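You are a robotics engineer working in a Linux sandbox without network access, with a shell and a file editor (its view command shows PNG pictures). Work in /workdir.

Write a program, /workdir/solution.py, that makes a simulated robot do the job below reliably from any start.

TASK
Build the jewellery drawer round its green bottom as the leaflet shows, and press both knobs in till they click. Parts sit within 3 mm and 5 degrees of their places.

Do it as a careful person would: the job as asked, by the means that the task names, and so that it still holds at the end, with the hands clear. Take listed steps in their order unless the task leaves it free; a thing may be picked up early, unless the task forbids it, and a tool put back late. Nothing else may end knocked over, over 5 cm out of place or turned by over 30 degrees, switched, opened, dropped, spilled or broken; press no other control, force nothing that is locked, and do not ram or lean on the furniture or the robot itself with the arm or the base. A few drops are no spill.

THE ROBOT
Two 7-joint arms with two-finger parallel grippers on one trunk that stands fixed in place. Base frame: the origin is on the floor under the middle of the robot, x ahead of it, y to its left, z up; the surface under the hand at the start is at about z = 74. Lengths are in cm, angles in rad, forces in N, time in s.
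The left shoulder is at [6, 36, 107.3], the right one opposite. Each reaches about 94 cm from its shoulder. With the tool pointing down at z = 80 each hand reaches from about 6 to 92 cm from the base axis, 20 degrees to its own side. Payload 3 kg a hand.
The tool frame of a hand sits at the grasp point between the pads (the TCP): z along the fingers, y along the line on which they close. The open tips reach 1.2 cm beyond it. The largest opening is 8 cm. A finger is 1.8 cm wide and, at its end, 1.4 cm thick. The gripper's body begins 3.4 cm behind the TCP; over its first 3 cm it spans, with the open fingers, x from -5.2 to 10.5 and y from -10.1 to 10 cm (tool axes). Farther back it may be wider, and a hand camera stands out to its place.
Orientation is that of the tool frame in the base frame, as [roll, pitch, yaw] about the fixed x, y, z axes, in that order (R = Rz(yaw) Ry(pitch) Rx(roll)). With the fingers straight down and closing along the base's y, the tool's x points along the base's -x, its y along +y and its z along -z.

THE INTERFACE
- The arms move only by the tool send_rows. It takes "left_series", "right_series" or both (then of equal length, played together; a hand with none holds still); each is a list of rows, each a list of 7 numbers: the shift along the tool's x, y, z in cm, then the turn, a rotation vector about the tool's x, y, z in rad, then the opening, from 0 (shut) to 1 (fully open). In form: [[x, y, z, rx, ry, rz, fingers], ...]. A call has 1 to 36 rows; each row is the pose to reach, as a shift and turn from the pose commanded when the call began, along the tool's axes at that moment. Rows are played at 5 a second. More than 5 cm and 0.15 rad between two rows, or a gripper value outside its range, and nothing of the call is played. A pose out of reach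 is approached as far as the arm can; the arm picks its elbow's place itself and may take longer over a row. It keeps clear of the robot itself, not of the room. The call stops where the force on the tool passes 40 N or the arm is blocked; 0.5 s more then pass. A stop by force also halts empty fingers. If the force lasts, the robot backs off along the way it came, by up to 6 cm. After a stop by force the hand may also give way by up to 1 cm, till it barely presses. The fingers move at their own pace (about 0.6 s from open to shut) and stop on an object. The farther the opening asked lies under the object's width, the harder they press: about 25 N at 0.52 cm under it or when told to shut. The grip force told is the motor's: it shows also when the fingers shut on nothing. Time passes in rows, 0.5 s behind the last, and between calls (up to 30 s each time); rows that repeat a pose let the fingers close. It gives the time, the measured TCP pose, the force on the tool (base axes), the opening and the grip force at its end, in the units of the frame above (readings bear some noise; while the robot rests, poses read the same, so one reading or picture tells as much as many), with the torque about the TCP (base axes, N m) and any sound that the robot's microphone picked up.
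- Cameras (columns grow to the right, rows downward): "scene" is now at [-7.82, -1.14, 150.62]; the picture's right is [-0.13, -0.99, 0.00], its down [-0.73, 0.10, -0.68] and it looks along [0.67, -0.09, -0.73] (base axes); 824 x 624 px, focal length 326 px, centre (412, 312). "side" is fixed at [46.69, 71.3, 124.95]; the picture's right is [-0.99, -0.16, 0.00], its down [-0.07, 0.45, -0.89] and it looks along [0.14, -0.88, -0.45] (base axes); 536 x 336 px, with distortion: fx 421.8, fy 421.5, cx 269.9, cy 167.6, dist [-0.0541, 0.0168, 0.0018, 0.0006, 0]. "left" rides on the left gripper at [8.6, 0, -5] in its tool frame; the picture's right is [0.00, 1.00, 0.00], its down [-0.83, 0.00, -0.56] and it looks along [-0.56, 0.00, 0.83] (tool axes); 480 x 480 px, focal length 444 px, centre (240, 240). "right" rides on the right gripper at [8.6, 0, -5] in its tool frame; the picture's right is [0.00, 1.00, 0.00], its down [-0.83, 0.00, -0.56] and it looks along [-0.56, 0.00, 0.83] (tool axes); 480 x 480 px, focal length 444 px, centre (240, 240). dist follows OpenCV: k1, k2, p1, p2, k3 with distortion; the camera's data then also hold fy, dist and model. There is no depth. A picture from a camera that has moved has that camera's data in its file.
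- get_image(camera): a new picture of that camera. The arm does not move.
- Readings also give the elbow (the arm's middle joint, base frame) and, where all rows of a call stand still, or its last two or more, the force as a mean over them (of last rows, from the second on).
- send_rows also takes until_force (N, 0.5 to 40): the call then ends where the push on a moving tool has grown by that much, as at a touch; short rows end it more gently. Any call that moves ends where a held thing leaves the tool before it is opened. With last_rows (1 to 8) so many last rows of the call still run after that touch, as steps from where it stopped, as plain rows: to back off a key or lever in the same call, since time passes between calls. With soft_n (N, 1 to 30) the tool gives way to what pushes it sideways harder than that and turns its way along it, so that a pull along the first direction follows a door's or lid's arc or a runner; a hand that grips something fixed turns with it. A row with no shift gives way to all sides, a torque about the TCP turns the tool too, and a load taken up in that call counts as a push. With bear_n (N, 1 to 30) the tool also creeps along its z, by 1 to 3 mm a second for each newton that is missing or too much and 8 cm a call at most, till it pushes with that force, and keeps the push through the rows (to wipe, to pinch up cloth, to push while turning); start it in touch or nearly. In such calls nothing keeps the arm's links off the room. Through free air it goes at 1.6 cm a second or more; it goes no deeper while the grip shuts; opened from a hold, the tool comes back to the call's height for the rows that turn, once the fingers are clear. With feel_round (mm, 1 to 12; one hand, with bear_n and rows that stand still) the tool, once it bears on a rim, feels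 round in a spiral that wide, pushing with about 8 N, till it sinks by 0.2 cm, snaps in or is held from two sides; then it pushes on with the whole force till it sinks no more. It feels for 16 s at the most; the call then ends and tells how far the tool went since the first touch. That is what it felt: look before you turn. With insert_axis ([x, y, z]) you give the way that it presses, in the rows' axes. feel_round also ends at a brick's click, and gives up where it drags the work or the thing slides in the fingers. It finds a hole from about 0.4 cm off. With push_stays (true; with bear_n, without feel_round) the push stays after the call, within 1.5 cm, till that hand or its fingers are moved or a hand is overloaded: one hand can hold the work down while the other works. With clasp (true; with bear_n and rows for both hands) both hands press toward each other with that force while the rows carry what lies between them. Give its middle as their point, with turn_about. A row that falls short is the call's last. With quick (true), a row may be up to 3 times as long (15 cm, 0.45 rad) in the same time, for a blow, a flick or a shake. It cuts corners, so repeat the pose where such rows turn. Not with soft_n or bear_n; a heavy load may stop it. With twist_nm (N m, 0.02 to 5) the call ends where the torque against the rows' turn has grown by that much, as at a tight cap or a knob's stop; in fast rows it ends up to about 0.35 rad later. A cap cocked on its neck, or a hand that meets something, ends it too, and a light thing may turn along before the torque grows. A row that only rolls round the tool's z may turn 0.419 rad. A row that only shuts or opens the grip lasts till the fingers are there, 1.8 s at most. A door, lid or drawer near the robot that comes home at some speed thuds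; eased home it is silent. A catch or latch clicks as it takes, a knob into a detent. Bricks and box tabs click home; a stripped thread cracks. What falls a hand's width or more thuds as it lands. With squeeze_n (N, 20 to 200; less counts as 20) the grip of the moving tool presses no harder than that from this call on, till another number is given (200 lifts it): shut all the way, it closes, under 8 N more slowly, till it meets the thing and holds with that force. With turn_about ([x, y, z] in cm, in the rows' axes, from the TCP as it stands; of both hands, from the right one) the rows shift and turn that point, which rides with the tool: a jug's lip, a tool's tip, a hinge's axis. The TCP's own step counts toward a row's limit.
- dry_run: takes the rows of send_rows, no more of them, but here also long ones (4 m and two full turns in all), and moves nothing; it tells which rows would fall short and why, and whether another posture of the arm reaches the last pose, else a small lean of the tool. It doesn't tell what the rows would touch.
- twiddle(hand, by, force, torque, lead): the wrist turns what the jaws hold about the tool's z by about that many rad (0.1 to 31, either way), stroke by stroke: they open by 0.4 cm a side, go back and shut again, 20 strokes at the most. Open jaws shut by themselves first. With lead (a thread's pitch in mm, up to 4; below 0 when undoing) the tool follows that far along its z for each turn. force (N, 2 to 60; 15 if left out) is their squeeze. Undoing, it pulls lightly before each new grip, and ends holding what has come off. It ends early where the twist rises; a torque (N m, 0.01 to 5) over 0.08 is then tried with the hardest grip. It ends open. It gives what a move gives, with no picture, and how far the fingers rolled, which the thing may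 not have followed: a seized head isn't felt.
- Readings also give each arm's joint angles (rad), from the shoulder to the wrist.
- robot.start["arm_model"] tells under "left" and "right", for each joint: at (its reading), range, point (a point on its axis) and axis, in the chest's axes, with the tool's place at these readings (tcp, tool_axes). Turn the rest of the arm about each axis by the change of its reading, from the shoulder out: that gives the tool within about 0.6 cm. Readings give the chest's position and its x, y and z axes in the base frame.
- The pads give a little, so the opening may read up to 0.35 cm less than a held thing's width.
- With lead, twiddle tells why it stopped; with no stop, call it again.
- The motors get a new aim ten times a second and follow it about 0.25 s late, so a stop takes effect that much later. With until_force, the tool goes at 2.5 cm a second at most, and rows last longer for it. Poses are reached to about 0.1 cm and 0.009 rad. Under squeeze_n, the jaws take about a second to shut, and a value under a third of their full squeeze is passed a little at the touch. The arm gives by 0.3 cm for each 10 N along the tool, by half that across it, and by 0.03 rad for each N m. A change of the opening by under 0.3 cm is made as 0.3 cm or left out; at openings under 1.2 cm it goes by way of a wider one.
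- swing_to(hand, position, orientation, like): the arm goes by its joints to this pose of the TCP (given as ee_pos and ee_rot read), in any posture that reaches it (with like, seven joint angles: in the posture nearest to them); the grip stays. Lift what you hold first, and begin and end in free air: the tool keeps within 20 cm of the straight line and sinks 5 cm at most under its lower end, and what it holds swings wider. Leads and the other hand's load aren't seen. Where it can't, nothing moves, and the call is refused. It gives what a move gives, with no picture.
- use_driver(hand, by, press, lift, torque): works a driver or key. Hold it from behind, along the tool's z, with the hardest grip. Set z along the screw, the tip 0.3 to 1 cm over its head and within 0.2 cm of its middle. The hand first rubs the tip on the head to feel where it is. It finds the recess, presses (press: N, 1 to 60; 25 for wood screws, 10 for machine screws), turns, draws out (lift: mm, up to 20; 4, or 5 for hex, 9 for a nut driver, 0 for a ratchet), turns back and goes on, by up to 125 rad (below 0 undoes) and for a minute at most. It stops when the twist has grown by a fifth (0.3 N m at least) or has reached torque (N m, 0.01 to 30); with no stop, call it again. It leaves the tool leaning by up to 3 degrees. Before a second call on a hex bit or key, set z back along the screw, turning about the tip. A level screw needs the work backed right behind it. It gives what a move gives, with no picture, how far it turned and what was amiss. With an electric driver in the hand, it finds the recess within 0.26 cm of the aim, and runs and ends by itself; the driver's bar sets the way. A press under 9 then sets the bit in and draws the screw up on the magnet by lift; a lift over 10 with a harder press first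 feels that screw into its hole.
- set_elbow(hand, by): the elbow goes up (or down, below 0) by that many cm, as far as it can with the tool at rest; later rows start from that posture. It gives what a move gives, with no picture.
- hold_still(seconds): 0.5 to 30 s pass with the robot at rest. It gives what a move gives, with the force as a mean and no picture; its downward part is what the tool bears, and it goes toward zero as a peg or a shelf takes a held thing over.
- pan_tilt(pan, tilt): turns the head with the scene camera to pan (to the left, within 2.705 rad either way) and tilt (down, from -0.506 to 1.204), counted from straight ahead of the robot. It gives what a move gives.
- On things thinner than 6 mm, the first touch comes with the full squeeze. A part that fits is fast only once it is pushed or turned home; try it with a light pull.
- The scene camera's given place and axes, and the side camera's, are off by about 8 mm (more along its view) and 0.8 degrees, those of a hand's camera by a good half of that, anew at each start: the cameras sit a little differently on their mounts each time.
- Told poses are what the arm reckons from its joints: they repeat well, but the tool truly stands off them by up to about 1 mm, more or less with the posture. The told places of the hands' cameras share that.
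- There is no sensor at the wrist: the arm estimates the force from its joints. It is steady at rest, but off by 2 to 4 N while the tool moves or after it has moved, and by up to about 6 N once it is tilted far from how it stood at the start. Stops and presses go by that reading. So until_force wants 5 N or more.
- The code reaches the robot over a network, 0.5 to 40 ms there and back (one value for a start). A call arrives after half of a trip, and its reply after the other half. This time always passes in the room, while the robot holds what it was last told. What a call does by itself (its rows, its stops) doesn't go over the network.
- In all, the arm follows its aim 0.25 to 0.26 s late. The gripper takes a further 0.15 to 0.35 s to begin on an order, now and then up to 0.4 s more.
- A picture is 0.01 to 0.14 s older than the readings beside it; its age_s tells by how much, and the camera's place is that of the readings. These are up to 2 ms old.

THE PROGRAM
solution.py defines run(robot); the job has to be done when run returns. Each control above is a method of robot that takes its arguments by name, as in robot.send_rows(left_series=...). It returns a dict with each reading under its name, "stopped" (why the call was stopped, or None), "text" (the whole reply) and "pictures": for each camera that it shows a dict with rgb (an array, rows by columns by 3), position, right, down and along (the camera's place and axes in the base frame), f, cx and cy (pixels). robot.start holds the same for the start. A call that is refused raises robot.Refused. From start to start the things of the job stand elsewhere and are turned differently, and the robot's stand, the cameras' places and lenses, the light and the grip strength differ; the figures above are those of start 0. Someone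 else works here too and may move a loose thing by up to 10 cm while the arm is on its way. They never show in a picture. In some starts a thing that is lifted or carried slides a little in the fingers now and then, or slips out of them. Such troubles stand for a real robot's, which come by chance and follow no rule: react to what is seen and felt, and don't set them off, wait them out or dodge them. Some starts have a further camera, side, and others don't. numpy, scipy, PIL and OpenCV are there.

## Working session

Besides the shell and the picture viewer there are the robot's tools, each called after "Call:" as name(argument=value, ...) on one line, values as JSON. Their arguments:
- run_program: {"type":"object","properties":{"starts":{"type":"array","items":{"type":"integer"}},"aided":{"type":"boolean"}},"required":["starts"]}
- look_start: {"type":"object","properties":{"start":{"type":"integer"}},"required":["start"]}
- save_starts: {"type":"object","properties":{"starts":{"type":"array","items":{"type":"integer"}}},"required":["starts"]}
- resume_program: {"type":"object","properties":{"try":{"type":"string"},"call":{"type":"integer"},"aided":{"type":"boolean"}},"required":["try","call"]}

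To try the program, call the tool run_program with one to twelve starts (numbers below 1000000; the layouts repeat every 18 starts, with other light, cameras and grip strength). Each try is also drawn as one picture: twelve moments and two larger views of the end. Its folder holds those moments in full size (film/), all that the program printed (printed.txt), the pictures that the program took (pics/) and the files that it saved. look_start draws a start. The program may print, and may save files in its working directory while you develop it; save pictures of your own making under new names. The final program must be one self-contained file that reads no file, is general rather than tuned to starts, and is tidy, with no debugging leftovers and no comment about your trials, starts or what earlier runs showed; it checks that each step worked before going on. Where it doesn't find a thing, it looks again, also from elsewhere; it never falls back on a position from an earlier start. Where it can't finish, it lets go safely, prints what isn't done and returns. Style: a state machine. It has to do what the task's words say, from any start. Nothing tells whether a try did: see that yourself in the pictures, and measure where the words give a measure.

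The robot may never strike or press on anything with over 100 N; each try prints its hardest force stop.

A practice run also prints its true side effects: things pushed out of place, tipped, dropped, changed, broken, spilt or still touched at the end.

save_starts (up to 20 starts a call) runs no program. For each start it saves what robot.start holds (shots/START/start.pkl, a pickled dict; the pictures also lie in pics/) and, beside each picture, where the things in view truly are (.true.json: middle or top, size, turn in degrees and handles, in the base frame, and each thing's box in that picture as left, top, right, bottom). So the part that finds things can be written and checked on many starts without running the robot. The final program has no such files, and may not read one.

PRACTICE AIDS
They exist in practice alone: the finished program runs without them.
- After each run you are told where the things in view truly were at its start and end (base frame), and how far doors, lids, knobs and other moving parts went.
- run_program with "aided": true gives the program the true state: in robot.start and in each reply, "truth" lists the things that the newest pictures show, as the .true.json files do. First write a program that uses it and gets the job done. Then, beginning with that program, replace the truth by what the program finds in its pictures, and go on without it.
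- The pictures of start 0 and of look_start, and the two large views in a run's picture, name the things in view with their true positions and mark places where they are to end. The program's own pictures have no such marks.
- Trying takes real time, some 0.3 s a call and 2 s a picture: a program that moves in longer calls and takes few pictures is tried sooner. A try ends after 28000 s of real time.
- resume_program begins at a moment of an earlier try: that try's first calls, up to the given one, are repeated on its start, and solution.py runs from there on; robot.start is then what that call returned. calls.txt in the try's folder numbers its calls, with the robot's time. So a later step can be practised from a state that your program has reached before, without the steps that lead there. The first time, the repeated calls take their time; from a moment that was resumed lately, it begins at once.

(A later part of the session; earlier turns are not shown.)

```bash
cd /workdir && wc -l dev/p*.py && cat dev/p5_job.py
```

```text
   114 dev/p0_math.py
   405 dev/p1_shapes.py
   488 dev/p2_vision.py
   227 dev/p3_arm.py
   514 dev/p4_plan.py
   822 dev/p5_job.py
  2570 total


# ---------------------------------------------------------------------------------------- the job

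class State(enum.Enum):
    """The states of the job; each names the method of Job that carries it out."""
    SURVEY = "survey"
    REVIEW = "review"
    SEARCH = "search"
    PLAN = "plan"
    SLIDE_BOTTOM = "slide_bottom"
    DRAW_OUT = "draw_out"
    PICK = "pick"
    HOLD_OUT = "hold_out"
    SET_DOWN = "set_down"
    STRAIGHTEN = "straighten"
    APPROACH = "approach"
    ALIGN = "align"
    LOWER = "lower"
    SNAP_IN = "snap_in"
    BACK_OUT = "back_out"
    LET_GO = "let_go"
    PRESS_HOME = "press_home"
    CHECK = "check"
    PUT_BACK = "put_back"
    RELEASE = "release"
    FINISH = "finish"
    DONE = "done"


class Job:
    """The state machine. Each state returns the next one, or raises Trouble and leaves that to recover."""

    ROUNDS, TROUBLES = 24, 10  # what one step of the leaflet may take at the most
    NUDGES = np.array([(0, 0), (0.08, 0), (-0.08, 0), (0, 0.08), (0, -0.08)])  # across and along a part that is caught

    def __init__(self, robot):
        self.arms = [Arm(robot, "left"), Arm(robot, "right")]
        self.fixed, self.loose, self.built = [], [], {}
        self.missing, self.stuck, self.pending = [], [], []
        self.mat = self.site = self.move = self.doubtful = None
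        self.approved, self.clicked, self.straightened, self.proud = set(), set(), set(), {}
        self.rounds, self.troubles, self.overviews = collections.Counter(), collections.Counter(), 0

    def run(self, state=State.SURVEY):
        while state is not State.DONE:
            try:
                state = getattr(self, state.value)()
            except Exception as trouble:
                state = self.recover(state, trouble)
        undone = [step.name for step in STEPS if not self.done(step)]
        print("Not done: " + ", ".join(undone) if undone else "The drawer is built and both knobs have clicked.")

    @property
    def arm(self):
        """The working arm."""
        return self.arms[0]

    @property
    def holder(self):
        """The arm that holds something, if one does."""
        return next((arm for arm in self.arms if arm.load), None)

    @property
    def scene(self):
        things = [*self.fixed, *self.loose, *self.built.values()]
        hands = [arm.hand() for arm in self.arms[1:] if arm.load]
        return [thing for thing in things if thing not in self.missing] + hands

    @property
    def step(self):
        """The first step of the leaflet whose part is not in the drawer."""
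        return next((step for step in STEPS if step.name not in self.built), None)

    @property
    def task(self):
        return self.step.name if self.step else "last check"

    @property
    def bottom(self):
        return self.built["bottom"]

    @property
    def stand(self):
        return next(thing for thing in self.fixed if thing.kind == "stand")

    @property
    def unracked(self):
        """The loose things that do not stand in a rack."""
        racks = [thing for thing in self.fixed if thing.kind == "rack"]
        return [thing for thing in self.loose if room(thing.corners, racks) > -0.2 or not thing.upright]

    def done(self, step):
        return step.name in self.approved and (step.kind != "knob" or step.name in self.clicked)

    def others(self, thing):
        return [other for other in self.scene if other is not thing]

    # -- getting about

    def use(self, arm):
        """Makes an arm the working one, with the other out of the way unless it holds something out."""
        if arm is not self.arm:
            if not self.arm.load:
                self.travel(self.arm.rest)
            self.arms.reverse()
        return arm

    def partner(self, arm):
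        return self.arms[arm is self.arm]

    def travel(self, goal, opening=8.0):
        """Takes the working hand up, across and down to a pose; empty fingers are set once they are clear."""
        arm = self.arm
        arm.untrim()
        opening = arm.opening if arm.load else opening
        route = plan_route(arm, goal, arm.gap if arm.load else opening, self.others(arm.load and arm.load.thing))
        if apart(arm.aim, route[0])[0] > 0.1:
            arm.go(route[0], stride=1.5, dwell=0)
        arm.opening = opening
        low = apart(route[-2], goal)[0] > 0.1
        arm.go(*route[1:-1], stride=3.0 if arm.load else 4.0, dwell=0 if low else 2)
        if low:
            arm.go(goal, stride=1.2, dwell=2)

    def untwist(self):
        """Sets an arm right whose elbow has wandered far to one side."""
        for arm in list(self.arms):
            if abs(arm.joints[2]) > 1.0 and not arm.load:
                self.travel(self.use(arm).rest)
                arm.untwist()

    def views_of(self, target, distance, count):
        """Pictures of a point from some sides, by the working arm if it gets there; none if it is out of reach."""
        self.untwist()
        options = []
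        for arm in self.arms:
            if not options or len(options[0][1]) < count:
                poses = vantages(arm, self.partner(arm), target, distance, self.scene)
                options.append((arm, list(itertools.islice(poses, count))))
        arm, poses = max(options, key=lambda option: len(option[1]))
        views = []
        for pose in poses:
            self.use(arm)
            self.travel(pose)
            views.append(arm.look())
        return views

    def close_views(self, thing, count):
        return self.views_of(thing.middle, 20 + 0.55 * thing.shape.size.max(), count)

    def overview(self):
        """Pictures of the whole table by both hands, from above all that stands on it; each time from other places."""
        dx, dy, twist = ((0, 0, 0), (-3, 4, 0.3), (-2, -3, -0.3))[self.overviews % 3]
        self.overviews += 1
        views = []
        for arm in self.arms:
            arm.move(shift(z=max(105 - arm.pose[2, 3], 0)) @ arm.aim)
            arm.opening = 5.0
            arm.go(arm.rest)
        for arm in self.arms:
            for x, y, distance, yaw, slant in (
                    (45, 33, 39.5, 0, 0), (62, 33, 39.5, 0, 0.1), (82, 33, 42, 0, 0.42), (80, 10, 42.5, 0, 0.46),
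                    (62, 10, 40, 0, 0.15), (45, 10, 39.5, 0, 0), (56, 8, 41, -1.3, 0.2), (64, 5, 44, -2.4, 0.5),
                    (72, 15, 44, -0.6, 0.55), (66, 28, 42, 1.0, 0.3)):
                target = (x + dx, (y + dy) * arm.side, TABLE)
                arm.move(arm.aiming(target, distance, (yaw + twist * (not yaw)) * arm.side, slant), dwell=2)
                views.append(arm.look())
            arm.go(arm.rest)
        return views

    # -- states: finding things

    def survey(self):
        """Calibrates the hand cameras and finds the whole kit."""
        views = self.overview()
        for arm in self.arms:
            own = [view for view in views if view.arm is arm]
            arm.mount = mean_pose([inverse(view.tool) @ view.told for view in own])
            calibrate(arm, own)
        self.take_stock(Finder(views))
        return State.PLAN

    def take_stock(self, finder):
        found, racks = [], []
        for kinds, count, stance in KIT:
            left = list(kinds)
            for _ in range(count):
                thing, merit = finder.find(left, stance, found + racks)
                if merit < 0.2 / self.overviews:
                    raise Trouble(f"a {left[0]} is not in sight")
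                found.append(thing)
                if len(left) > 1:
                    left.remove(thing.kind)
            for members, height in RACKS:
                if kinds[0] == members[-1]:
                    racks.append(rack_under([thing for thing in found if thing.kind in members], height))
        for thing in found:
            thing.home = thing.pose
        self.mat = finder.area
        self.fixed = racks + [thing for thing in found if thing.kind in ("leaflet", "stand")]
        self.loose = [thing for thing in found if thing.kind in HOLDS]
        self.built = {"bottom": next(thing for thing in found if thing.kind == "bottom")}
        self.bottom.pose = self.bottom.pose @ spin(Z, np.pi * (self.bottom.pose[0, 1] < 0))

    def review(self):
        """Looks over the whole table for things that are no longer where they were."""
        views = self.overview()
        for thing in self.loose:
            if thing not in self.missing and refit(replace(thing), views, self.others(thing), 0.1).support < 0.35:
                self.missing.append(thing)
        return State.PLAN

    def search(self):
        """Looks for a missing thing round its last place and then all over the table, and goes close to make sure."""
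        thing, scene = self.missing[0], self.scene + self.missing[1:]
        last = settled(thing.shape, thing.pose, scene)
        area = region([*self.mat.corners[:, :2], *(thing.middle[:2] + ring(11))])
        for wide in (False, True):
            views = self.overview() if wide else self.views_of([*thing.middle[:2], TABLE], 36, 3)
            places = []
            for pose in Finder(views, area, scene).sightings(thing.kind) + [last]:
                place = carry(pose, thing.shape.middle)
                if within_reach(place) and len(places) < 3 and all(norm(place - earlier) > 5 for earlier in places):
                    places.append(place)
                    finder = Finder(self.close_views(replace(thing, pose=pose), 3), area, scene)
                    poses, berths = ([pose for pose in group if norm(carry(pose, thing.shape.middle) - place) < 5]
                                     for group in ([last] + finder.sightings(thing.kind), self.berths(thing)))
                    match, support = finder.match(thing.kind, poses[:10], berths)
                    if support > 0.5 - 0.02 * self.troubles[self.task]:
                        return self.found_again(thing, match)
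        raise Trouble(f"the {thing.kind} is not in sight")

    def berths(self, thing):
        """The places that are made for a thing: in its rack, in the stand and in the drawer."""
        poses = [thing.home]
        if thing.kind == "knob":
            poses += [self.stand.pose @ hole for hole in HOLES]
        if self.step and self.step.kind == thing.kind:
            poses.append(guided_pose(self.step, self.built))
        return poses

    def found_again(self, thing, match):
        """Takes note of where a thing is; what is built round the bottom goes with it."""
        print(f"found the {thing.kind} at {match.middle.round(1)}")
        self.missing.remove(thing)
        if norm(match.middle - thing.middle) > 1:
            thing.failures.clear()
            self.stuck.clear()
        if thing is not self.bottom:
            thing.pose, thing.steady = match.pose, match.steady
            return State.PLAN
        ahead = thing.pose[:3, 1] if len(self.built) > 1 else X
        motion = match.pose @ spin(Z, np.pi * (match.pose[:3, 1] @ ahead < 0)) @ inverse(thing.pose)
        for part in self.built.values():
            part.pose = motion @ part.pose
        self.site = None
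        self.approved.clear()
        self.pending = [State.CHECK, State.REVIEW]
        return State.PLAN

    def sits_in(self, step, thing):
        """Whether a loose part has come to rest in its seat."""
        return (thing.kind == step.kind and thing.upright and misfit(step, thing, self.built) < 0.9
                and abs(thing.pose[2, 3] - TABLE - step.place[2]) < 0.3)

    def stands_by(self, thing):
        """Whether a loose part is a side that still stands in its joint, and may be set straight there."""
        if not thing.kind.endswith("side") or thing.kind in self.straightened or "face" not in self.built:
            return False
        distance, angle = apart(thing.pose @ shift(y=-7), self.bottom.pose @ PLACES[thing.kind] @ shift(y=-7))
        return distance < 0.35 and angle < 0.2

    def build_in(self, step, thing):
        self.loose.remove(thing)
        self.built[step.name] = thing
        thing.pose, thing.steady = shift(z=TABLE + step.place[2] - thing.pose[2, 3]) @ level(thing.pose), True

    def track(self, thing, views, reach):
        """Measures a resting thing anew, and makes sure that it is there; in doubt it has hardly moved."""
        fits = {way: refit(replace(thing), views, self.others(thing), way) for way in {0.08, reach}}
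        fit = fits[max(fits, key=lambda way: fits[way].support + 0.3 * fits[way].weakest + 0.02 * (way < reach))]
        lenience = 0.85 ** len(thing.failures)
        if fit.support < 0.42 * lenience or (thing.steady and fit.weakest < 0.25 * lenience):
            raise Lost(thing, "is not where it was")
        thing.pose = fit.things[0].pose

    # -- states: deciding what comes next

    def plan(self):
        """Chooses between searching, clearing the site, sliding the bottom and the leaflet's next step."""
        step = self.step
        self.rounds[self.task] += 1
        if self.rounds[self.task] > self.ROUNDS or self.troubles[self.task] > self.TROUBLES:
            return State.FINISH
        if self.holder:
            self.use(self.partner(self.holder))
            if not self.begin(self.moves_from_hand(step)):
                raise Trouble("the other hand cannot take the part over")
            return State.PICK
        self.untwist()
        if self.missing:
            return State.SEARCH
        if self.pending:
            return self.pending.pop()
        if step is None:
            return State.FINISH
        free = self.unracked
        if len(self.built) == 1 and "bottom" not in self.approved:
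            return self.clear_site(free)
        seated = next((thing for thing in free if self.sits_in(step, thing)), None)
        if seated:
            self.build_in(step, seated)
            return State.CHECK
        self.site = self.bottom.pose
        obstacles = [thing for thing in in_the_way(free, self.site, self.site) if not self.stands_by(thing)]
        if len(self.built) == 1:
            obstacles += [thing for thing in free if hemmed_in(thing, self.site, self.fixed, self.arms)]
        things = sorted((thing for thing in self.loose if thing.kind == step.kind), key=lambda thing: (
            len(thing.failures) // 3, thing not in obstacles, not thing.upright, norm(thing.middle - self.site[:3, 3])))
        moves = itertools.chain(
            *[self.moves_aside(thing, self.arms) for thing in obstacles if thing not in things],
            *[self.moves_onward(thing, step, self.arms) for thing in things],
            *[self.moves_to_hand(thing) for thing in things],
            *[self.moves_aside(thing, self.arms, error) for error in (0.7, 0.1) for thing in things])
        return State.PICK if self.begin(moves) else State.DRAW_OUT

    def clear_site(self, free):
        """Chooses the site and takes away what is in the way; if that cannot be done, it chooses another."""
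< truncated lines 338-536 >
...=-0.4) @ tool, force=6) and load.size > 10 and arm.pose[2, 3] > tool[2, 3] + 0.2:
            arm.feel(shift(z=-0.3) @ tool, force=14)
        if arm.pose[2, 3] < tool[2, 3] + sag + 0.9:
            return State.LET_GO
        if load.blocked:
            return State.RELEASE
        load.blocked, load.origin = True, None
        load.thing.stopovers.append(carry(seat.locate(), load.thing.shape.middle)[:2])
        raise Trouble(f"something is in the way of the {load.thing.kind}")

    # -- states: fitting a part

    def seat_tool(self, height):
        """The tool's pose with the held thing at a height over its seat, on its way in."""
        step, load, place = self.move.seat.step, self.arm.load, self.move.seat.locate()
        aside = read_off(step.dodge, height) if step else (0, 0)
        ahead, down = read_off(step.dip, height) if step else (0, 0)
        far = unit((place @ self.move.grip.tool)[:3, 0] * [-1, -1, 0])
        offset = height * Z + self.bottom.pose[:3, :2] @ aside + ahead * far + self.move.nudge
        return nudged(place, np.r_[offset, 2 * down / load.size * np.cross(Z, far)], place[:3, 3]) @ inverse(load.pose)

    def height(self):
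        """How far the held thing is over its seat."""
        return (self.arm.pose @ self.arm.load.pose - self.move.seat.locate())[2, 3]

    def sight_in(self):
        """Measures the held thing, and the seat's anchors in a new picture and the first.

        The end shows the camera too little to be fitted once it has slid in the fingers.
        """
        load, anchors = self.arm.load, self.move.seat.anchors
        views = self.move.views = self.move.views[:1] + [self.arm.look()]
        if load.watch(views[-1], self.scene) and load.thing.kind == "end":
            raise Trouble("the end has to be gripped anew")
        for view in views:
            view.load = Thing(load.thing.kind, view.tool @ load.pose)
        fit = Fit(anchors, views, resting(0.12, 0.004, 0.07), self.others(load.thing)).ground()
        if fit.support < 0.3:
            fit.undo()
            if fit.count > 40:
                raise Trouble(f"the place for the {load.thing.kind} is not where it was")

    def straighten(self):
        """Swings a side about its joint, back onto its place."""
        self.straightened.add(self.move.thing.kind)
        self.arm.feel(self.seat_tool(self.height()), force=12, stride=0.1)
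        return State.LET_GO

    def approach(self):
        """Carries the part over its seat and looks at both."""
        self.travel(self.seat_tool(self.move.seat.entry + 5))
        self.move.views = []
        self.sight_in()
        return State.ALIGN

    def align(self):
        """Looks again from close by and brings the part exactly over its seat."""
        arm, seat = self.arm, self.move.seat
        arm.go(self.seat_tool(seat.entry + 0.9), stride=0.8, dwell=2)
        self.sight_in()
        if hand_room(self.seat_tool(seat.release), arm.gap, self.others(self.move.thing)) < -0.5:
            raise Trouble(f"the {self.move.thing.kind} sits too far askew in the fingers")
        arm.settle(self.seat_tool(seat.entry + 0.4), carry(arm.load.pose, self.move.thing.shape.bounds.corners))
        return State.LOWER

    def lower(self):
        """Lowers the part by feel, watching that it does not swing in the fingers."""
        arm, move, seat = self.arm, self.move, self.move.seat
        arm.clicks, last, swung = 0, seat.release or -0.4, False
        heights = np.linspace(seat.entry + 0.4, last, 2 + int((seat.entry - last) / 0.9))
        for upper, height in zip(heights, heights[1:]):
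            arm.trim()
            touched = arm.feel(*map(self.seat_tool, np.linspace(upper, height, 2 + int((upper - height) / 0.18))[1:]))
            if arm.load.size > 10 or (seat.step and (touched or height == last)):
                swung = arm.load.watch(arm.look(), self.scene, drops=()) and self.askew() > 0.2
            if touched or swung:
                break
        if swung:
            return State.BACK_OUT
        if not seat.step:
            return State.LET_GO if self.height() < seat.release + 0.22 else State.BACK_OUT
        if move.thing.kind == "knob":
            return State.SNAP_IN if self.height() < 0.36 + 0.04 * move.attempt else State.BACK_OUT
        if not seat.release:
            self.push_down(seat.step)
        return State.LET_GO if self.height() < seat.release + 0.45 else State.BACK_OUT

    def askew(self):
        """How far the held thing's ends or edges lie off their places, apart from its height."""
        corners = carry(self.arm.load.pose, self.move.thing.shape.bounds.corners)
        return norm(carry(self.arm.pose, corners) - carry(self.seat_tool(self.height()), corners)).max()

    def push_down(self, step):
        """Seats a board that stands a little high: off the bottom's rim if it may rest on that, else by a push."""
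        arm, outward = self.arm, self.bottom.pose[:3, :2] @ step.outward
        if 0.1 < self.height() < 1.7:
            arm.feel(self.seat_tool(-0.9), force=14, stride=0.1)
        if 0.3 < self.height() < 0.8 and step.wall:
            arm.move(pose_of(0.3 * outward) @ arm.aim, stride=0.1)
            arm.feel(pose_of(0.3 * outward) @ self.seat_tool(-0.6), force=10, stride=0.1)
            arm.feel(self.seat_tool(self.height()), force=8, stride=0.1)

    def snap_in(self):
        """Presses the held knob in till it clicks."""
        arm = self.arm
        for force in (20, 30):
            if not arm.clicks:
                arm.press(force)
        if arm.clicks:
            self.clicked.add(self.move.seat.step.name)
        return State.LET_GO if arm.clicks or self.height() < 0.3 else State.BACK_OUT

    def back_out(self):
        """Lifts a part that is caught, for a try a little aside: a wall that has tipped, away from its caught end."""
        arm, move, step, height = self.arm, self.move, self.move.seat.step, self.height()
        print(f"the {move.thing.kind} is caught {height:.2f} cm over its seat")
        tipped = ((arm.pose - self.seat_tool(height)) @ arm.load.pose)[:3, 2] * [1, 1, 0]
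        arm.go(shift(z=move.seat.entry + 0.7 - height) @ arm.aim, stride=0.4, dwell=0)
        wall, across = step and step.wall, arm.pose[:3, 1]
        if move.attempt == (2 if wall else len(self.NUDGES)):
            raise Trouble(f"the {move.thing.kind} does not go in")
        if wall and norm(tipped) > 0.015:
            move.nudge += 0.08 * unit(tipped)
        else:
            move.nudge = (1 if step else 1.8) * self.NUDGES[move.attempt] @ [across, np.cross(Z, across)]
        move.attempt += 1
        return State.ALIGN

    def let_go(self):
        """Opens the fingers and lifts the hand clear."""
        arm, thing, seat = self.arm, self.move.thing, self.move.seat
        thing.pose, thing.steady = seat.locate() @ seat.rests, True
        if seat.step:
            self.build_in(seat.step, thing)
        elif arm.load.origin is not None:
            thing.failures.clear()
        arm.grip(arm.gap + (0.55 if seat.anchors else 1.0))
        arm.go(shift(z=max(2.5, TABLE + 6.6 - arm.aim[2, 3])) @ arm.aim, stride=0.6, dwell=0)
        if not seat.step:
            if not seat.anchors and thing not in self.missing:
                thing.stopovers.append(thing.middle[:2])
                self.track(thing, self.close_views(thing, 2), 0.3)
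            return State.PLAN
        self.doubtful = seat.step
        return State.PRESS_HOME if thing.kind == "pull" or (thing.kind == "knob" and not arm.clicks) else State.CHECK

    def press_home(self):
        """Presses a part down with the shut fingertips, and feels how high it stands."""
        step = self.doubtful
        part, pose = self.built[step.name], guided_pose(step, self.built)
        size, force = part.shape.size, {"pull": 20, "knob": 30, "roll": 7, "pillow": 7}.get(step.kind, 14)
        along = np.eye(3)[size[:2].argmax()] * size[:2].max()
        self.proud[step.name] = 0.0
        for share in (-0.3, 0.3) if norm(along) > 6 else (0,):
            top = share * along + part.shape.high[2] * Z
            points = carry(pose, [top + [u, v, 0] for u, v in ((0, 0), (0, 0.4), (0, -0.4), (0.4, 0), (-0.4, 0))])
            touch = plan_touch(points, 0.0, np.zeros(3), yaw_of(pose), self.arms, self.others(part))
            if touch:
                arm, tool = touch
                self.use(arm).grip(0, squeeze_n=20)
                self.travel(shift(z=max(step.entry, 2) + 0.6) @ tool, 0.0)
                arm.clicks = 0
                arm.feel(shift(z=-0.6) @ tool, force=6)
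                if force > 7:
                    arm.press(force)
                self.proud[step.name] = max(self.proud[step.name], arm.pose[2, 3] - tool[2, 3])
                if arm.clicks:
                    self.clicked.add(step.name)
                arm.go(shift(z=2) @ arm.aim, stride=0.5, dwell=0)
        return State.CHECK

    # -- states: checking

    def check(self):
        """Looks at the drawer; presses down a part that stands high, and takes out one that is not in its place."""
        views = self.views_of(self.bottom.middle + 2 * Z, 27, 2)
        for reach in (0.2, 1.0):
            whole = Fit(list(self.built.values()), views, resting(reach, 0.06 * reach, 0.08), self.scene)
            if whole.support > 0.35:
                break
            whole.undo()
        else:
            raise Lost(self.bottom, "is not where it was")
        if "end" not in self.built:
            Fit([self.bottom], views, resting(0.12, 0.008, 1e-4), self.scene)
        flaws = [(step, self.flaw(step, views)) for step in STEPS if step.name in self.built]
        whole.ground()
        for step, flaw in reversed(flaws):
            if not flaw:
                self.approved.add(step.name)
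                continue
            print(f"the {step.name} {flaw}")
            self.approved.discard(step.name)
            if flaw == "stands high" and step.name not in self.proud:
                self.doubtful = step
                return State.PRESS_HOME
            if not any(mate[0] == step.name for later in STEPS if later.name in self.built for mate in later.mates):
                self.take_out(step, measured=flaw == "sits askew")
        return State.PLAN

    def flaw(self, step, views):
        """Measures a built-in part, and tells what is wrong with it, if anything."""
        part, scene = self.built[step.name], self.others(self.built[step.name])
        size = part.shape.size.max()
        if step.kind.endswith("divider") and "front cover" in self.built:
            return None
        if {step.name, "end"} <= self.approved:
            glance = Fit([replace(part)], views, resting(0.04, 0.05 / size, 0.03), scene)
            if glance.support > 0.25 or glance.count < 60:
                return None
        seated = Fit([replace(part)], views, resting(0.12, 0.15 / size, 1e-4), scene)
        if step.wall:
            wide = Fit([replace(part)], views, resting(0.2, 0.35 / size, 1e-4), scene)
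            seated = wide if wide.support > seated.support + 0.05 else seated
        part.pose = seated.things[0].pose
        probe = replace(part, steady=False)
        free = refit(probe, views, scene, 0.25)
        rise = (probe.corners - part.corners)[:, 2].max()
        off = inverse(guided_pose(step, self.built)) @ drawer_frame(step.name, part, self.bottom.pose) @ PLACES[step.name]  # DEV
        LOG.write(f"  FLAW {step.name}: off {off[:3, 3].round(2)} turned {yaw_of(off):.3f} support {seated.support:.2f} free {free.support:.2f} rise {rise:.2f} proud {self.proud.get(step.name)}\n")  # DEV
        if step.name in self.clicked:
            return None
        if step.kind == "knob" and step.name not in self.proud:
            return "stands high"
        if free.support > seated.support + 0.12 and rise > 0.25 and self.proud.get(step.name, 1) > 0.3:
            return "stands high"
        if seated.support < 0.25:
            return "is not in its place"
        if misfit(step, part, self.built) > 1:
            return "sits askew"
        return None

    def take_out(self, step, measured):
        """Counts a part as loose again, to be fitted anew; unless it has been measured, it is looked for first."""
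        part = self.built.pop(step.name)
        self.loose.append(part)
        if not measured:
            self.missing.append(part)
        self.proud.pop(step.name, None)
        self.troubles[step.name] += 1

    # -- states: trouble and the end

    def recover(self, state, trouble):
        """Tells the state that follows a trouble."""
        print(f"{state.value}: {trouble}")
        self.troubles[self.task] += 1
        count = self.troubles[self.task]
        if isinstance(trouble, Lost) and trouble.thing not in self.missing:
            self.missing.append(trouble.thing)
        if state in (State.PICK, State.HOLD_OUT, State.APPROACH, State.ALIGN, State.LOWER, State.BACK_OUT):
            self.move.thing.failures.append((self.move.arm, self.move.grip))
        self.pending = [State.CHECK] + [State.REVIEW] * (count % 2 == 0) if self.built else []
        if state in (State.FINISH, State.RELEASE) and count > self.TROUBLES:
            return State.DONE
        if self.holder:
            return State.RELEASE if state is State.PUT_BACK or count > self.TROUBLES else State.PUT_BACK
        if count > self.TROUBLES:
            return State.FINISH
        return State.PLAN if self.built else State.SURVEY

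    def put_back(self):
        """Chooses where the held thing is set down after a trouble: where it came from, or on a free spot."""
        arm = self.use(self.holder)
        load, origin = arm.load, arm.load.origin
        arm.load.origin, load.thing.pose = None, arm.pose @ load.pose
        if origin is not None:
            self.move = Move(load.thing, arm, load.grip, Seat(lambda: origin))
        else:
            self.move = next(self.moves_aside(load.thing, [arm], grips=[replace(load.grip, skew=None)]), None)
        return State.SET_DOWN if self.move else State.RELEASE

    def release(self):
        """Lets the held thing straight down till it touches, and opens the fingers."""
        arm = self.use(self.holder)
        load = arm.load
        arm.feel(shift(z=TABLE - arm.aim[2, 3]) @ arm.aim, force=6, stride=0.4)
        load.thing.pose = arm.pose @ load.pose
        arm.grip(arm.gap + 1.5)
        arm.move(shift(z=7) @ arm.aim, stride=0.6)
        raise Lost(load.thing, "has been let go")

    def finish(self):
        """Takes both hands clear."""
        if self.holder:
            return State.PUT_BACK
        for arm in self.arms:
            arm.move(shift(z=max(TABLE + 14 - arm.aim[2, 3], 0)) @ arm.aim, stride=1.5)
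        for arm in list(self.arms):
            self.travel(self.use(arm).rest)
        return State.DONE


def run(robot):
    Job(robot).run()
```

```bash
cd /workdir && cat dev/p3_arm.py && cat dev/build.py && cat dev/sub.py
```

```text
# ------------------------------------------------------------------------------------------- arms

class Load:
    """A thing in the fingers. pose is its pose in the tool frame; seen is the same as pictures have it."""

    PIVOT = (0, 0, 0.4)

    def __init__(self, thing, grip, origin, view, scene):
        self.thing, self.grip, self.origin, self.width = thing, grip, origin, view.arm.gap
        self.size, self.blocked = thing.shape.size.max(), False
        off = inverse(view.tool) @ thing.pose @ grip.tool
        thing.pose = view.tool @ pose_of(off[:3, 3] * [1, 0, 1], turn_of(off) * Y) @ inverse(grip.tool)
        unmoved = thing.steady and grip.square
        lengthwise = 0.005 if unmoved and self.size > 10 else 0.08
        fit = Fit([thing], [view], freedom((lengthwise, 0.04, 0.05), (0.002, 0.003, 0.002), view.tool), scene)
        if unmoved:
            fit.ground()
        self.pose = self.first = self.seen = inverse(view.tool) @ thing.pose
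        for _ in range(2):
            self.seen, fit = self.measure(view, scene, self.seen, 0.08, 0.08, 0.1 / self.size)
        self.support, self.count = fit.support, fit.count

    def measure(self, view, scene, start, sideways, down, swing):
        """Fits the thing with the freedom that it has: it can slide between the pads and swing about their middle."""
        probe = Thing(self.thing.kind, view.tool @ start)
        spread = freedom((sideways, 0.015, down), (0.002, swing, 0.002), view.tool)
        spread[:3] += np.cross(spread[3:].T, probe.middle - carry(view.tool, self.PIVOT)).T
        fit = Fit([probe], [view], spread, [other for other in scene if other is not self.thing])
        return inverse(view.tool) @ probe.pose, fit

    def watch(self, view, scene, drops=(0.6, 1.2)):
        """Follows the thing if it has slid, swung or dropped some way in the fingers; tells whether it has."""
        still = self.measure(view, scene, self.seen, 0.02, 0.02, 0.003)[1]
        self.count = max(self.count, still.count)
        if still.support > 0.93 * self.support and still.weakest > 0.3:
            return False
        far = min(0.4, 0.08 * self.size)
        starts = [(0, 0, (0.25 * far, 0.75 * far, 0.15 / self.size), 0.04), (0, 0, (far, far, 0.05), 0.04)]
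        if self.size > 3:
            starts += [(0, swing, (0.03, 0.03, 0.025), 0) for swing in np.linspace(-0.6, 0.6, 13)]
            starts += [(drop, swing, (0.2, 0.15, 0.035), 0.1)
                       for drop in drops for swing in np.linspace(-0.6, 0.6, 9)]
        options, present = [], still.support + 0.25 * (still.weakest + 1 - still.doubt)
        for drop, swing, spread, handicap in starts:
            seen, fit = self.measure(view, scene, nudged(self.seen, np.r_[drop * Z, swing * Y], self.PIVOT), *spread)
            if drop and fit.weakest > 0.25:
                seen, fit = self.measure(view, scene, seen, 0.1, 0.1, 0.3 / self.size)
            if fit.weakest > 0.25 and fit.count > 0.5 * self.count and fit.pixels_from(view.tool @ self.seen) > 6:
                options.append((fit.support + 0.5 * fit.weakest - present - handicap, seen))
        gain, seen = max(options, key=lambda option: option[0], default=(0, None))
        if gain < 0.125:
            return False
        slide = norm(carry(seen, self.thing.shape.corners) - carry(self.seen, self.thing.shape.corners)).max()
        print(f"the {self.thing.kind} has moved {slide:.2f} cm in the fingers")
        self.pose, self.seen = seen @ inverse(self.seen) @ self.pose, seen
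        return True


class Arm:
    """One arm with its gripper and its camera."""

    UPPER_ARM, FOREARM, WRIST_OFFSET, FLANGE = 32.66, 39.27, 8.8, 20.68
    ROLL_RANGE, LEAST_BEND = 2.65, -0.24

    def __init__(self, robot, name):
        self.robot, self.name = robot, name
        self.side = 1 if name == "left" else -1
        self.shoulder = SHOULDER * [1, self.side, 1]
        self.rest = shift(52, 50 * self.side, 106) @ DOWN
        self.clicks, self.load = 0, None
        self.read(robot.start)
        self.aim, self.opening = self.pose, min(self.gap, 8.0)
        self.mount = inverse(self.pose) @ told_pose(robot.start["pictures"][name])
        self.correction, self.trims = np.eye(4), np.eye(4)
        self.cast = self.mat = None  # the mat's colour in this camera, as it was first and last seen

    def read(self, reply):
        turn = Rotation.from_euler("xyz", reply[self.name + "_ee_rot"]).as_rotvec()
        self.pose = pose_of(reply[self.name + "_ee_pos"], turn)
        self.gap = reply[self.name + "_finger_gap"]
        self.joints, self.stop = reply[self.name + "_joint angles"], reply.get("stopped")
        self.clicks += bool(re.search("heard:.*(snap|click)", reply.get("text", "")))

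    def look(self):
        return View(self.robot.get_image(camera=self.name)["pictures"][self.name], self)

    def hand(self):
        """The hand as an obstacle."""
        return Thing("hand", self.pose, Shape(make_fingers(self.gap) + PALM + WRIST))

    def aiming(self, target, distance, yaw=0.0, slant=0.0):
        """The tool pose at which the camera looks at a point, slanting ahead from straight down."""
        camera = (pose_of(target) @ spin(Z, yaw) @ spin(Y, np.pi - slant) @ spin(Z, np.pi / 2)
                  @ shift(z=-distance))
        return camera @ inverse(self.mount)

    def bearings(self, pose):
        """The tool's turn about the vertical, unwound to suit the wrist; its lean; the wrist's roll."""
        rotation = Rotation.from_matrix((pose @ DOWN)[:3, :3])
        _, _, z, w = rotation.as_quat()
        wrist = carry(pose, [0, 0, -self.FLANGE]) - self.shoulder
        middle = np.arctan2(wrist[1], wrist[0]) - self.side * np.pi / 4
        roll = wrap(2 * np.arctan2(z, w) - middle)
        lean = (Rotation.from_rotvec(-(middle + roll) * Z) * rotation).as_rotvec()
        return middle + roll, lean, roll

    def slack(self, pose):
        """How far within the arm's reach a pose lies; below zero it is out of reach."""
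        wrist = carry(inverse(pose), self.shoulder) + [0, 0, self.FLANGE]
        out = norm(wrist[:2]) - self.WRIST_OFFSET
        stretch, roll = np.hypot(out, wrist[2]), self.bearings(pose)[2]
        forearm = (self.FOREARM ** 2 + stretch ** 2 - self.UPPER_ARM ** 2) / (2 * self.FOREARM * stretch)
        bend = np.arctan2(wrist[2], out) + np.arcsin(np.clip(forearm, -1, 1))
        return min(self.UPPER_ARM + self.FOREARM - 1.23 - stretch, stretch - 26,
                   20 * (self.ROLL_RANGE - abs(roll)), 15 * (bend - self.LEAST_BEND))

    def between(self, start, goal, stride=4.0, turn=0.12):
        """Evenly spaced poses after start up to goal."""
        (yaw0, lean0, _), (yaw1, lean1, _) = self.bearings(start), self.bearings(goal)
        if apart(start, goal)[1] < 0.3:
            yaw1 = yaw0 + wrap(yaw1 - yaw0)
        way = goal[:3, 3] - start[:3, 3]
        angle = np.hypot(yaw1 - yaw0, norm(lean1 - lean0))
        count = int(np.ceil(max(norm(way) / stride, angle / turn, 1) - 1e-6))
        return [pose_of(start[:3, 3] + t * way, (yaw0 + t * (yaw1 - yaw0)) * Z)
                @ pose_of(turn=lean0 + t * (lean1 - lean0)) @ DOWN
                for t in np.arange(1, count + 1) / count]

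    def rows(self, poses):
        """The rows that lead through poses, with the turns kept continuous past half a turn."""
        rows, last = [], np.zeros(3)
        for step in inverse(self.aim) @ poses:
            turn = turn_of(step)
            last = min(turn, turn - 2 * np.pi * unit(turn), key=lambda option: norm(option - last))
            rows.append([*step[:3, 3], *last, self.opening / 8])
        return {self.name + "_series": np.array(rows).tolist()}

    def reaches(self, other, *goals):
        """Whether the robot's dry run gets to the goals in turn, once the other arm is out of the way."""
        away = [other.aim] if other.load else other.between(other.aim, other.rest, 25, 0.6)
        poses, keys = [self.aim] * len(away), set()
        for goal in goals:
            poses += self.between(poses[-1], goal, 25, 0.6)
            keys.add(len(poses))
        try:
            reply = self.robot.dry_run(**self.rows(poses), **other.rows(away + away[-1:] * (len(poses) - len(away))))
        except self.robot.Refused:
            return True
        short = re.search(self.name + r" hand would fall short: row ([\d, ]+)", reply["text"])
        return not short or not keys & set(map(int, re.findall(r"\d+", short[1])))

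    def play(self, poses, **options):
        """Runs through the poses; tells whether the arm got to the last without a stop."""
        for first in range(0, len(poses), 36):
            chunk = poses[first:first + 36]
            reply = self.robot.send_rows(**self.rows(chunk), **options)
            self.read(reply)
            short = "out of reach" in reply["text"]
            self.aim, self.trims = (self.pose, np.eye(4)) if self.stop or short else (chunk[-1], self.trims)
            if self.load and (self.gap < 0.5 * self.load.width or "left the tool" in (self.stop or "")):
                load, self.load = self.load, None
                load.thing.pose = self.pose @ load.pose
                raise Lost(load.thing, "has slipped out of the fingers")
            distance, angle = apart(self.pose, chunk[-1])
            if self.stop or (short and (distance > 0.3 or angle > 0.03)):
                return False
        return True

    def move(self, *goals, stride=4.0, dwell=1, **options):
        poses, start = [], self.aim
        for goal in goals:
            poses += self.between(start, goal, stride, min(0.12, 0.05 * stride + 0.01))
            start = goal
        return self.play(poses + [start] * dwell, **options)

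    def go(self, *goals, **options):
        """A move through free air, which must not be cut short."""
        if not self.move(*goals, **options):
            raise Trouble(f"the {self.name} arm did not get there: {self.stop or 'out of reach'}")

    def untwist(self):
        """Swings the arm into its plain posture, at its place of rest."""
        angles = Rotation.from_matrix(self.rest[:3, :3]).as_euler("xyz")
        plain = [0.3 * self.side, -0.1, 0.0, 2.3, 0.0, 1.0, 0.3 * self.side]
        self.read(self.robot.swing_to(hand=self.name, position=self.rest[:3, 3].tolist(),
                                      orientation=angles.tolist(), like=plain))
        self.aim = self.pose if self.stop else self.rest

    def feel(self, *goals, force=7, stride=0.2):
        """A slow move that ends at a touch; tells whether there was one."""
        return not self.move(*goals, stride=stride, until_force=force)

    def press(self, force):
        """Pushes down with a force and eases off; it aims a little inward, since the loaded arm gives outward."""
        inward = unit((self.shoulder - self.pose[:3, 3]) * [1, 1, 0])
        if not self.feel(pose_of(2.4 * (0.15 * inward - Z)) @ self.aim, force=force, stride=0.1):
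            self.move(self.pose)

    def trim(self):
        """Lets the next moves make up for half of the present error, other than in height."""
        error = self.pose @ inverse(self.aim)
        step = np.r_[(self.pose[:3, 3] - self.aim[:3, 3]) * [1, 1, 0], turn_of(error)]
        motion = nudged(np.eye(4), 0.55 * step, self.aim[:3, 3])
        self.aim, self.trims = motion @ self.aim, motion @ self.trims

    def untrim(self):
        """Drops the trims, which hold only near where they were made."""
        self.aim, self.trims = inverse(self.trims) @ self.aim, np.eye(4)

    def settle(self, goal, points, within=0.045):
        """Goes to a pose and corrects till the points (tool frame) are level with their places."""
        self.go(goal, stride=0.6)
        for _ in range(4):
            if norm((carry(self.pose, points) - carry(goal, points))[:, :2]).max() < within:
                break
            self.trim()
            self.go(goal)

    def grip(self, opening, **options):
        self.load, self.opening = None, float(np.clip(opening, 0, 8))
        self.play([self.aim] * 6, **options)


def told_pose(picture):
    axes = np.array([picture["right"], picture["down"], picture["along"]]).T
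    return pose_of(picture["position"], Rotation.from_matrix(axes).as_rotvec())
#!/usr/bin/env python3
# build.py [final] [stop=NAME] [resume=RUNDIR:CALL]
import sys,glob,pickle,base64
src=''.join(open(f).read() for f in sorted(glob.glob('/workdir/dev/p[0-9]_*.py')))
a=dict(x.split('=') if '=' in x else (x,1) for x in sys.argv[1:])
if 'final' in a: src=''.join(l for l in src.splitlines(True) if not l.rstrip().endswith('# DEV'))
else:
    r='None'
    if 'resume' in a:
        d,n=a['resume'].split(':');S=pickle.load(open(glob.glob(f'/workdir/runs/{d}*/debug.pkl')[0],'rb'))['snaps'];r=S[int(n)]
        r="__import__('pickle').loads(__import__('base64').b64decode(%r))"%base64.b64encode(pickle.dumps(r))
    src+='\nRESUME=%s\nSTOP=%r\n'%(r,a.get('stop'))+open('/workdir/dev/hook.py').read()
    if 'extra' in a: src+=open(a['extra']).read()
compile(src,'s','exec');open('/workdir/solution.py','w').write(src);print(len(src.split('\n')),'lines')
def sub(f,*pairs):
    f='/workdir/dev/'+{'0':'p0_math','1':'p1_shapes','2':'p2_vision','3':'p3_arm','4':'p4_plan','5':'p5_job'}.get(str(f),f)+'.py';p=open(f).read()
    for a,b in zip(pairs[::2],pairs[1::2]):
        assert p.count(a)==1,(f,a,p.count(a))
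        p=p.replace(a,b)
    open(f,'w').write(p)
```

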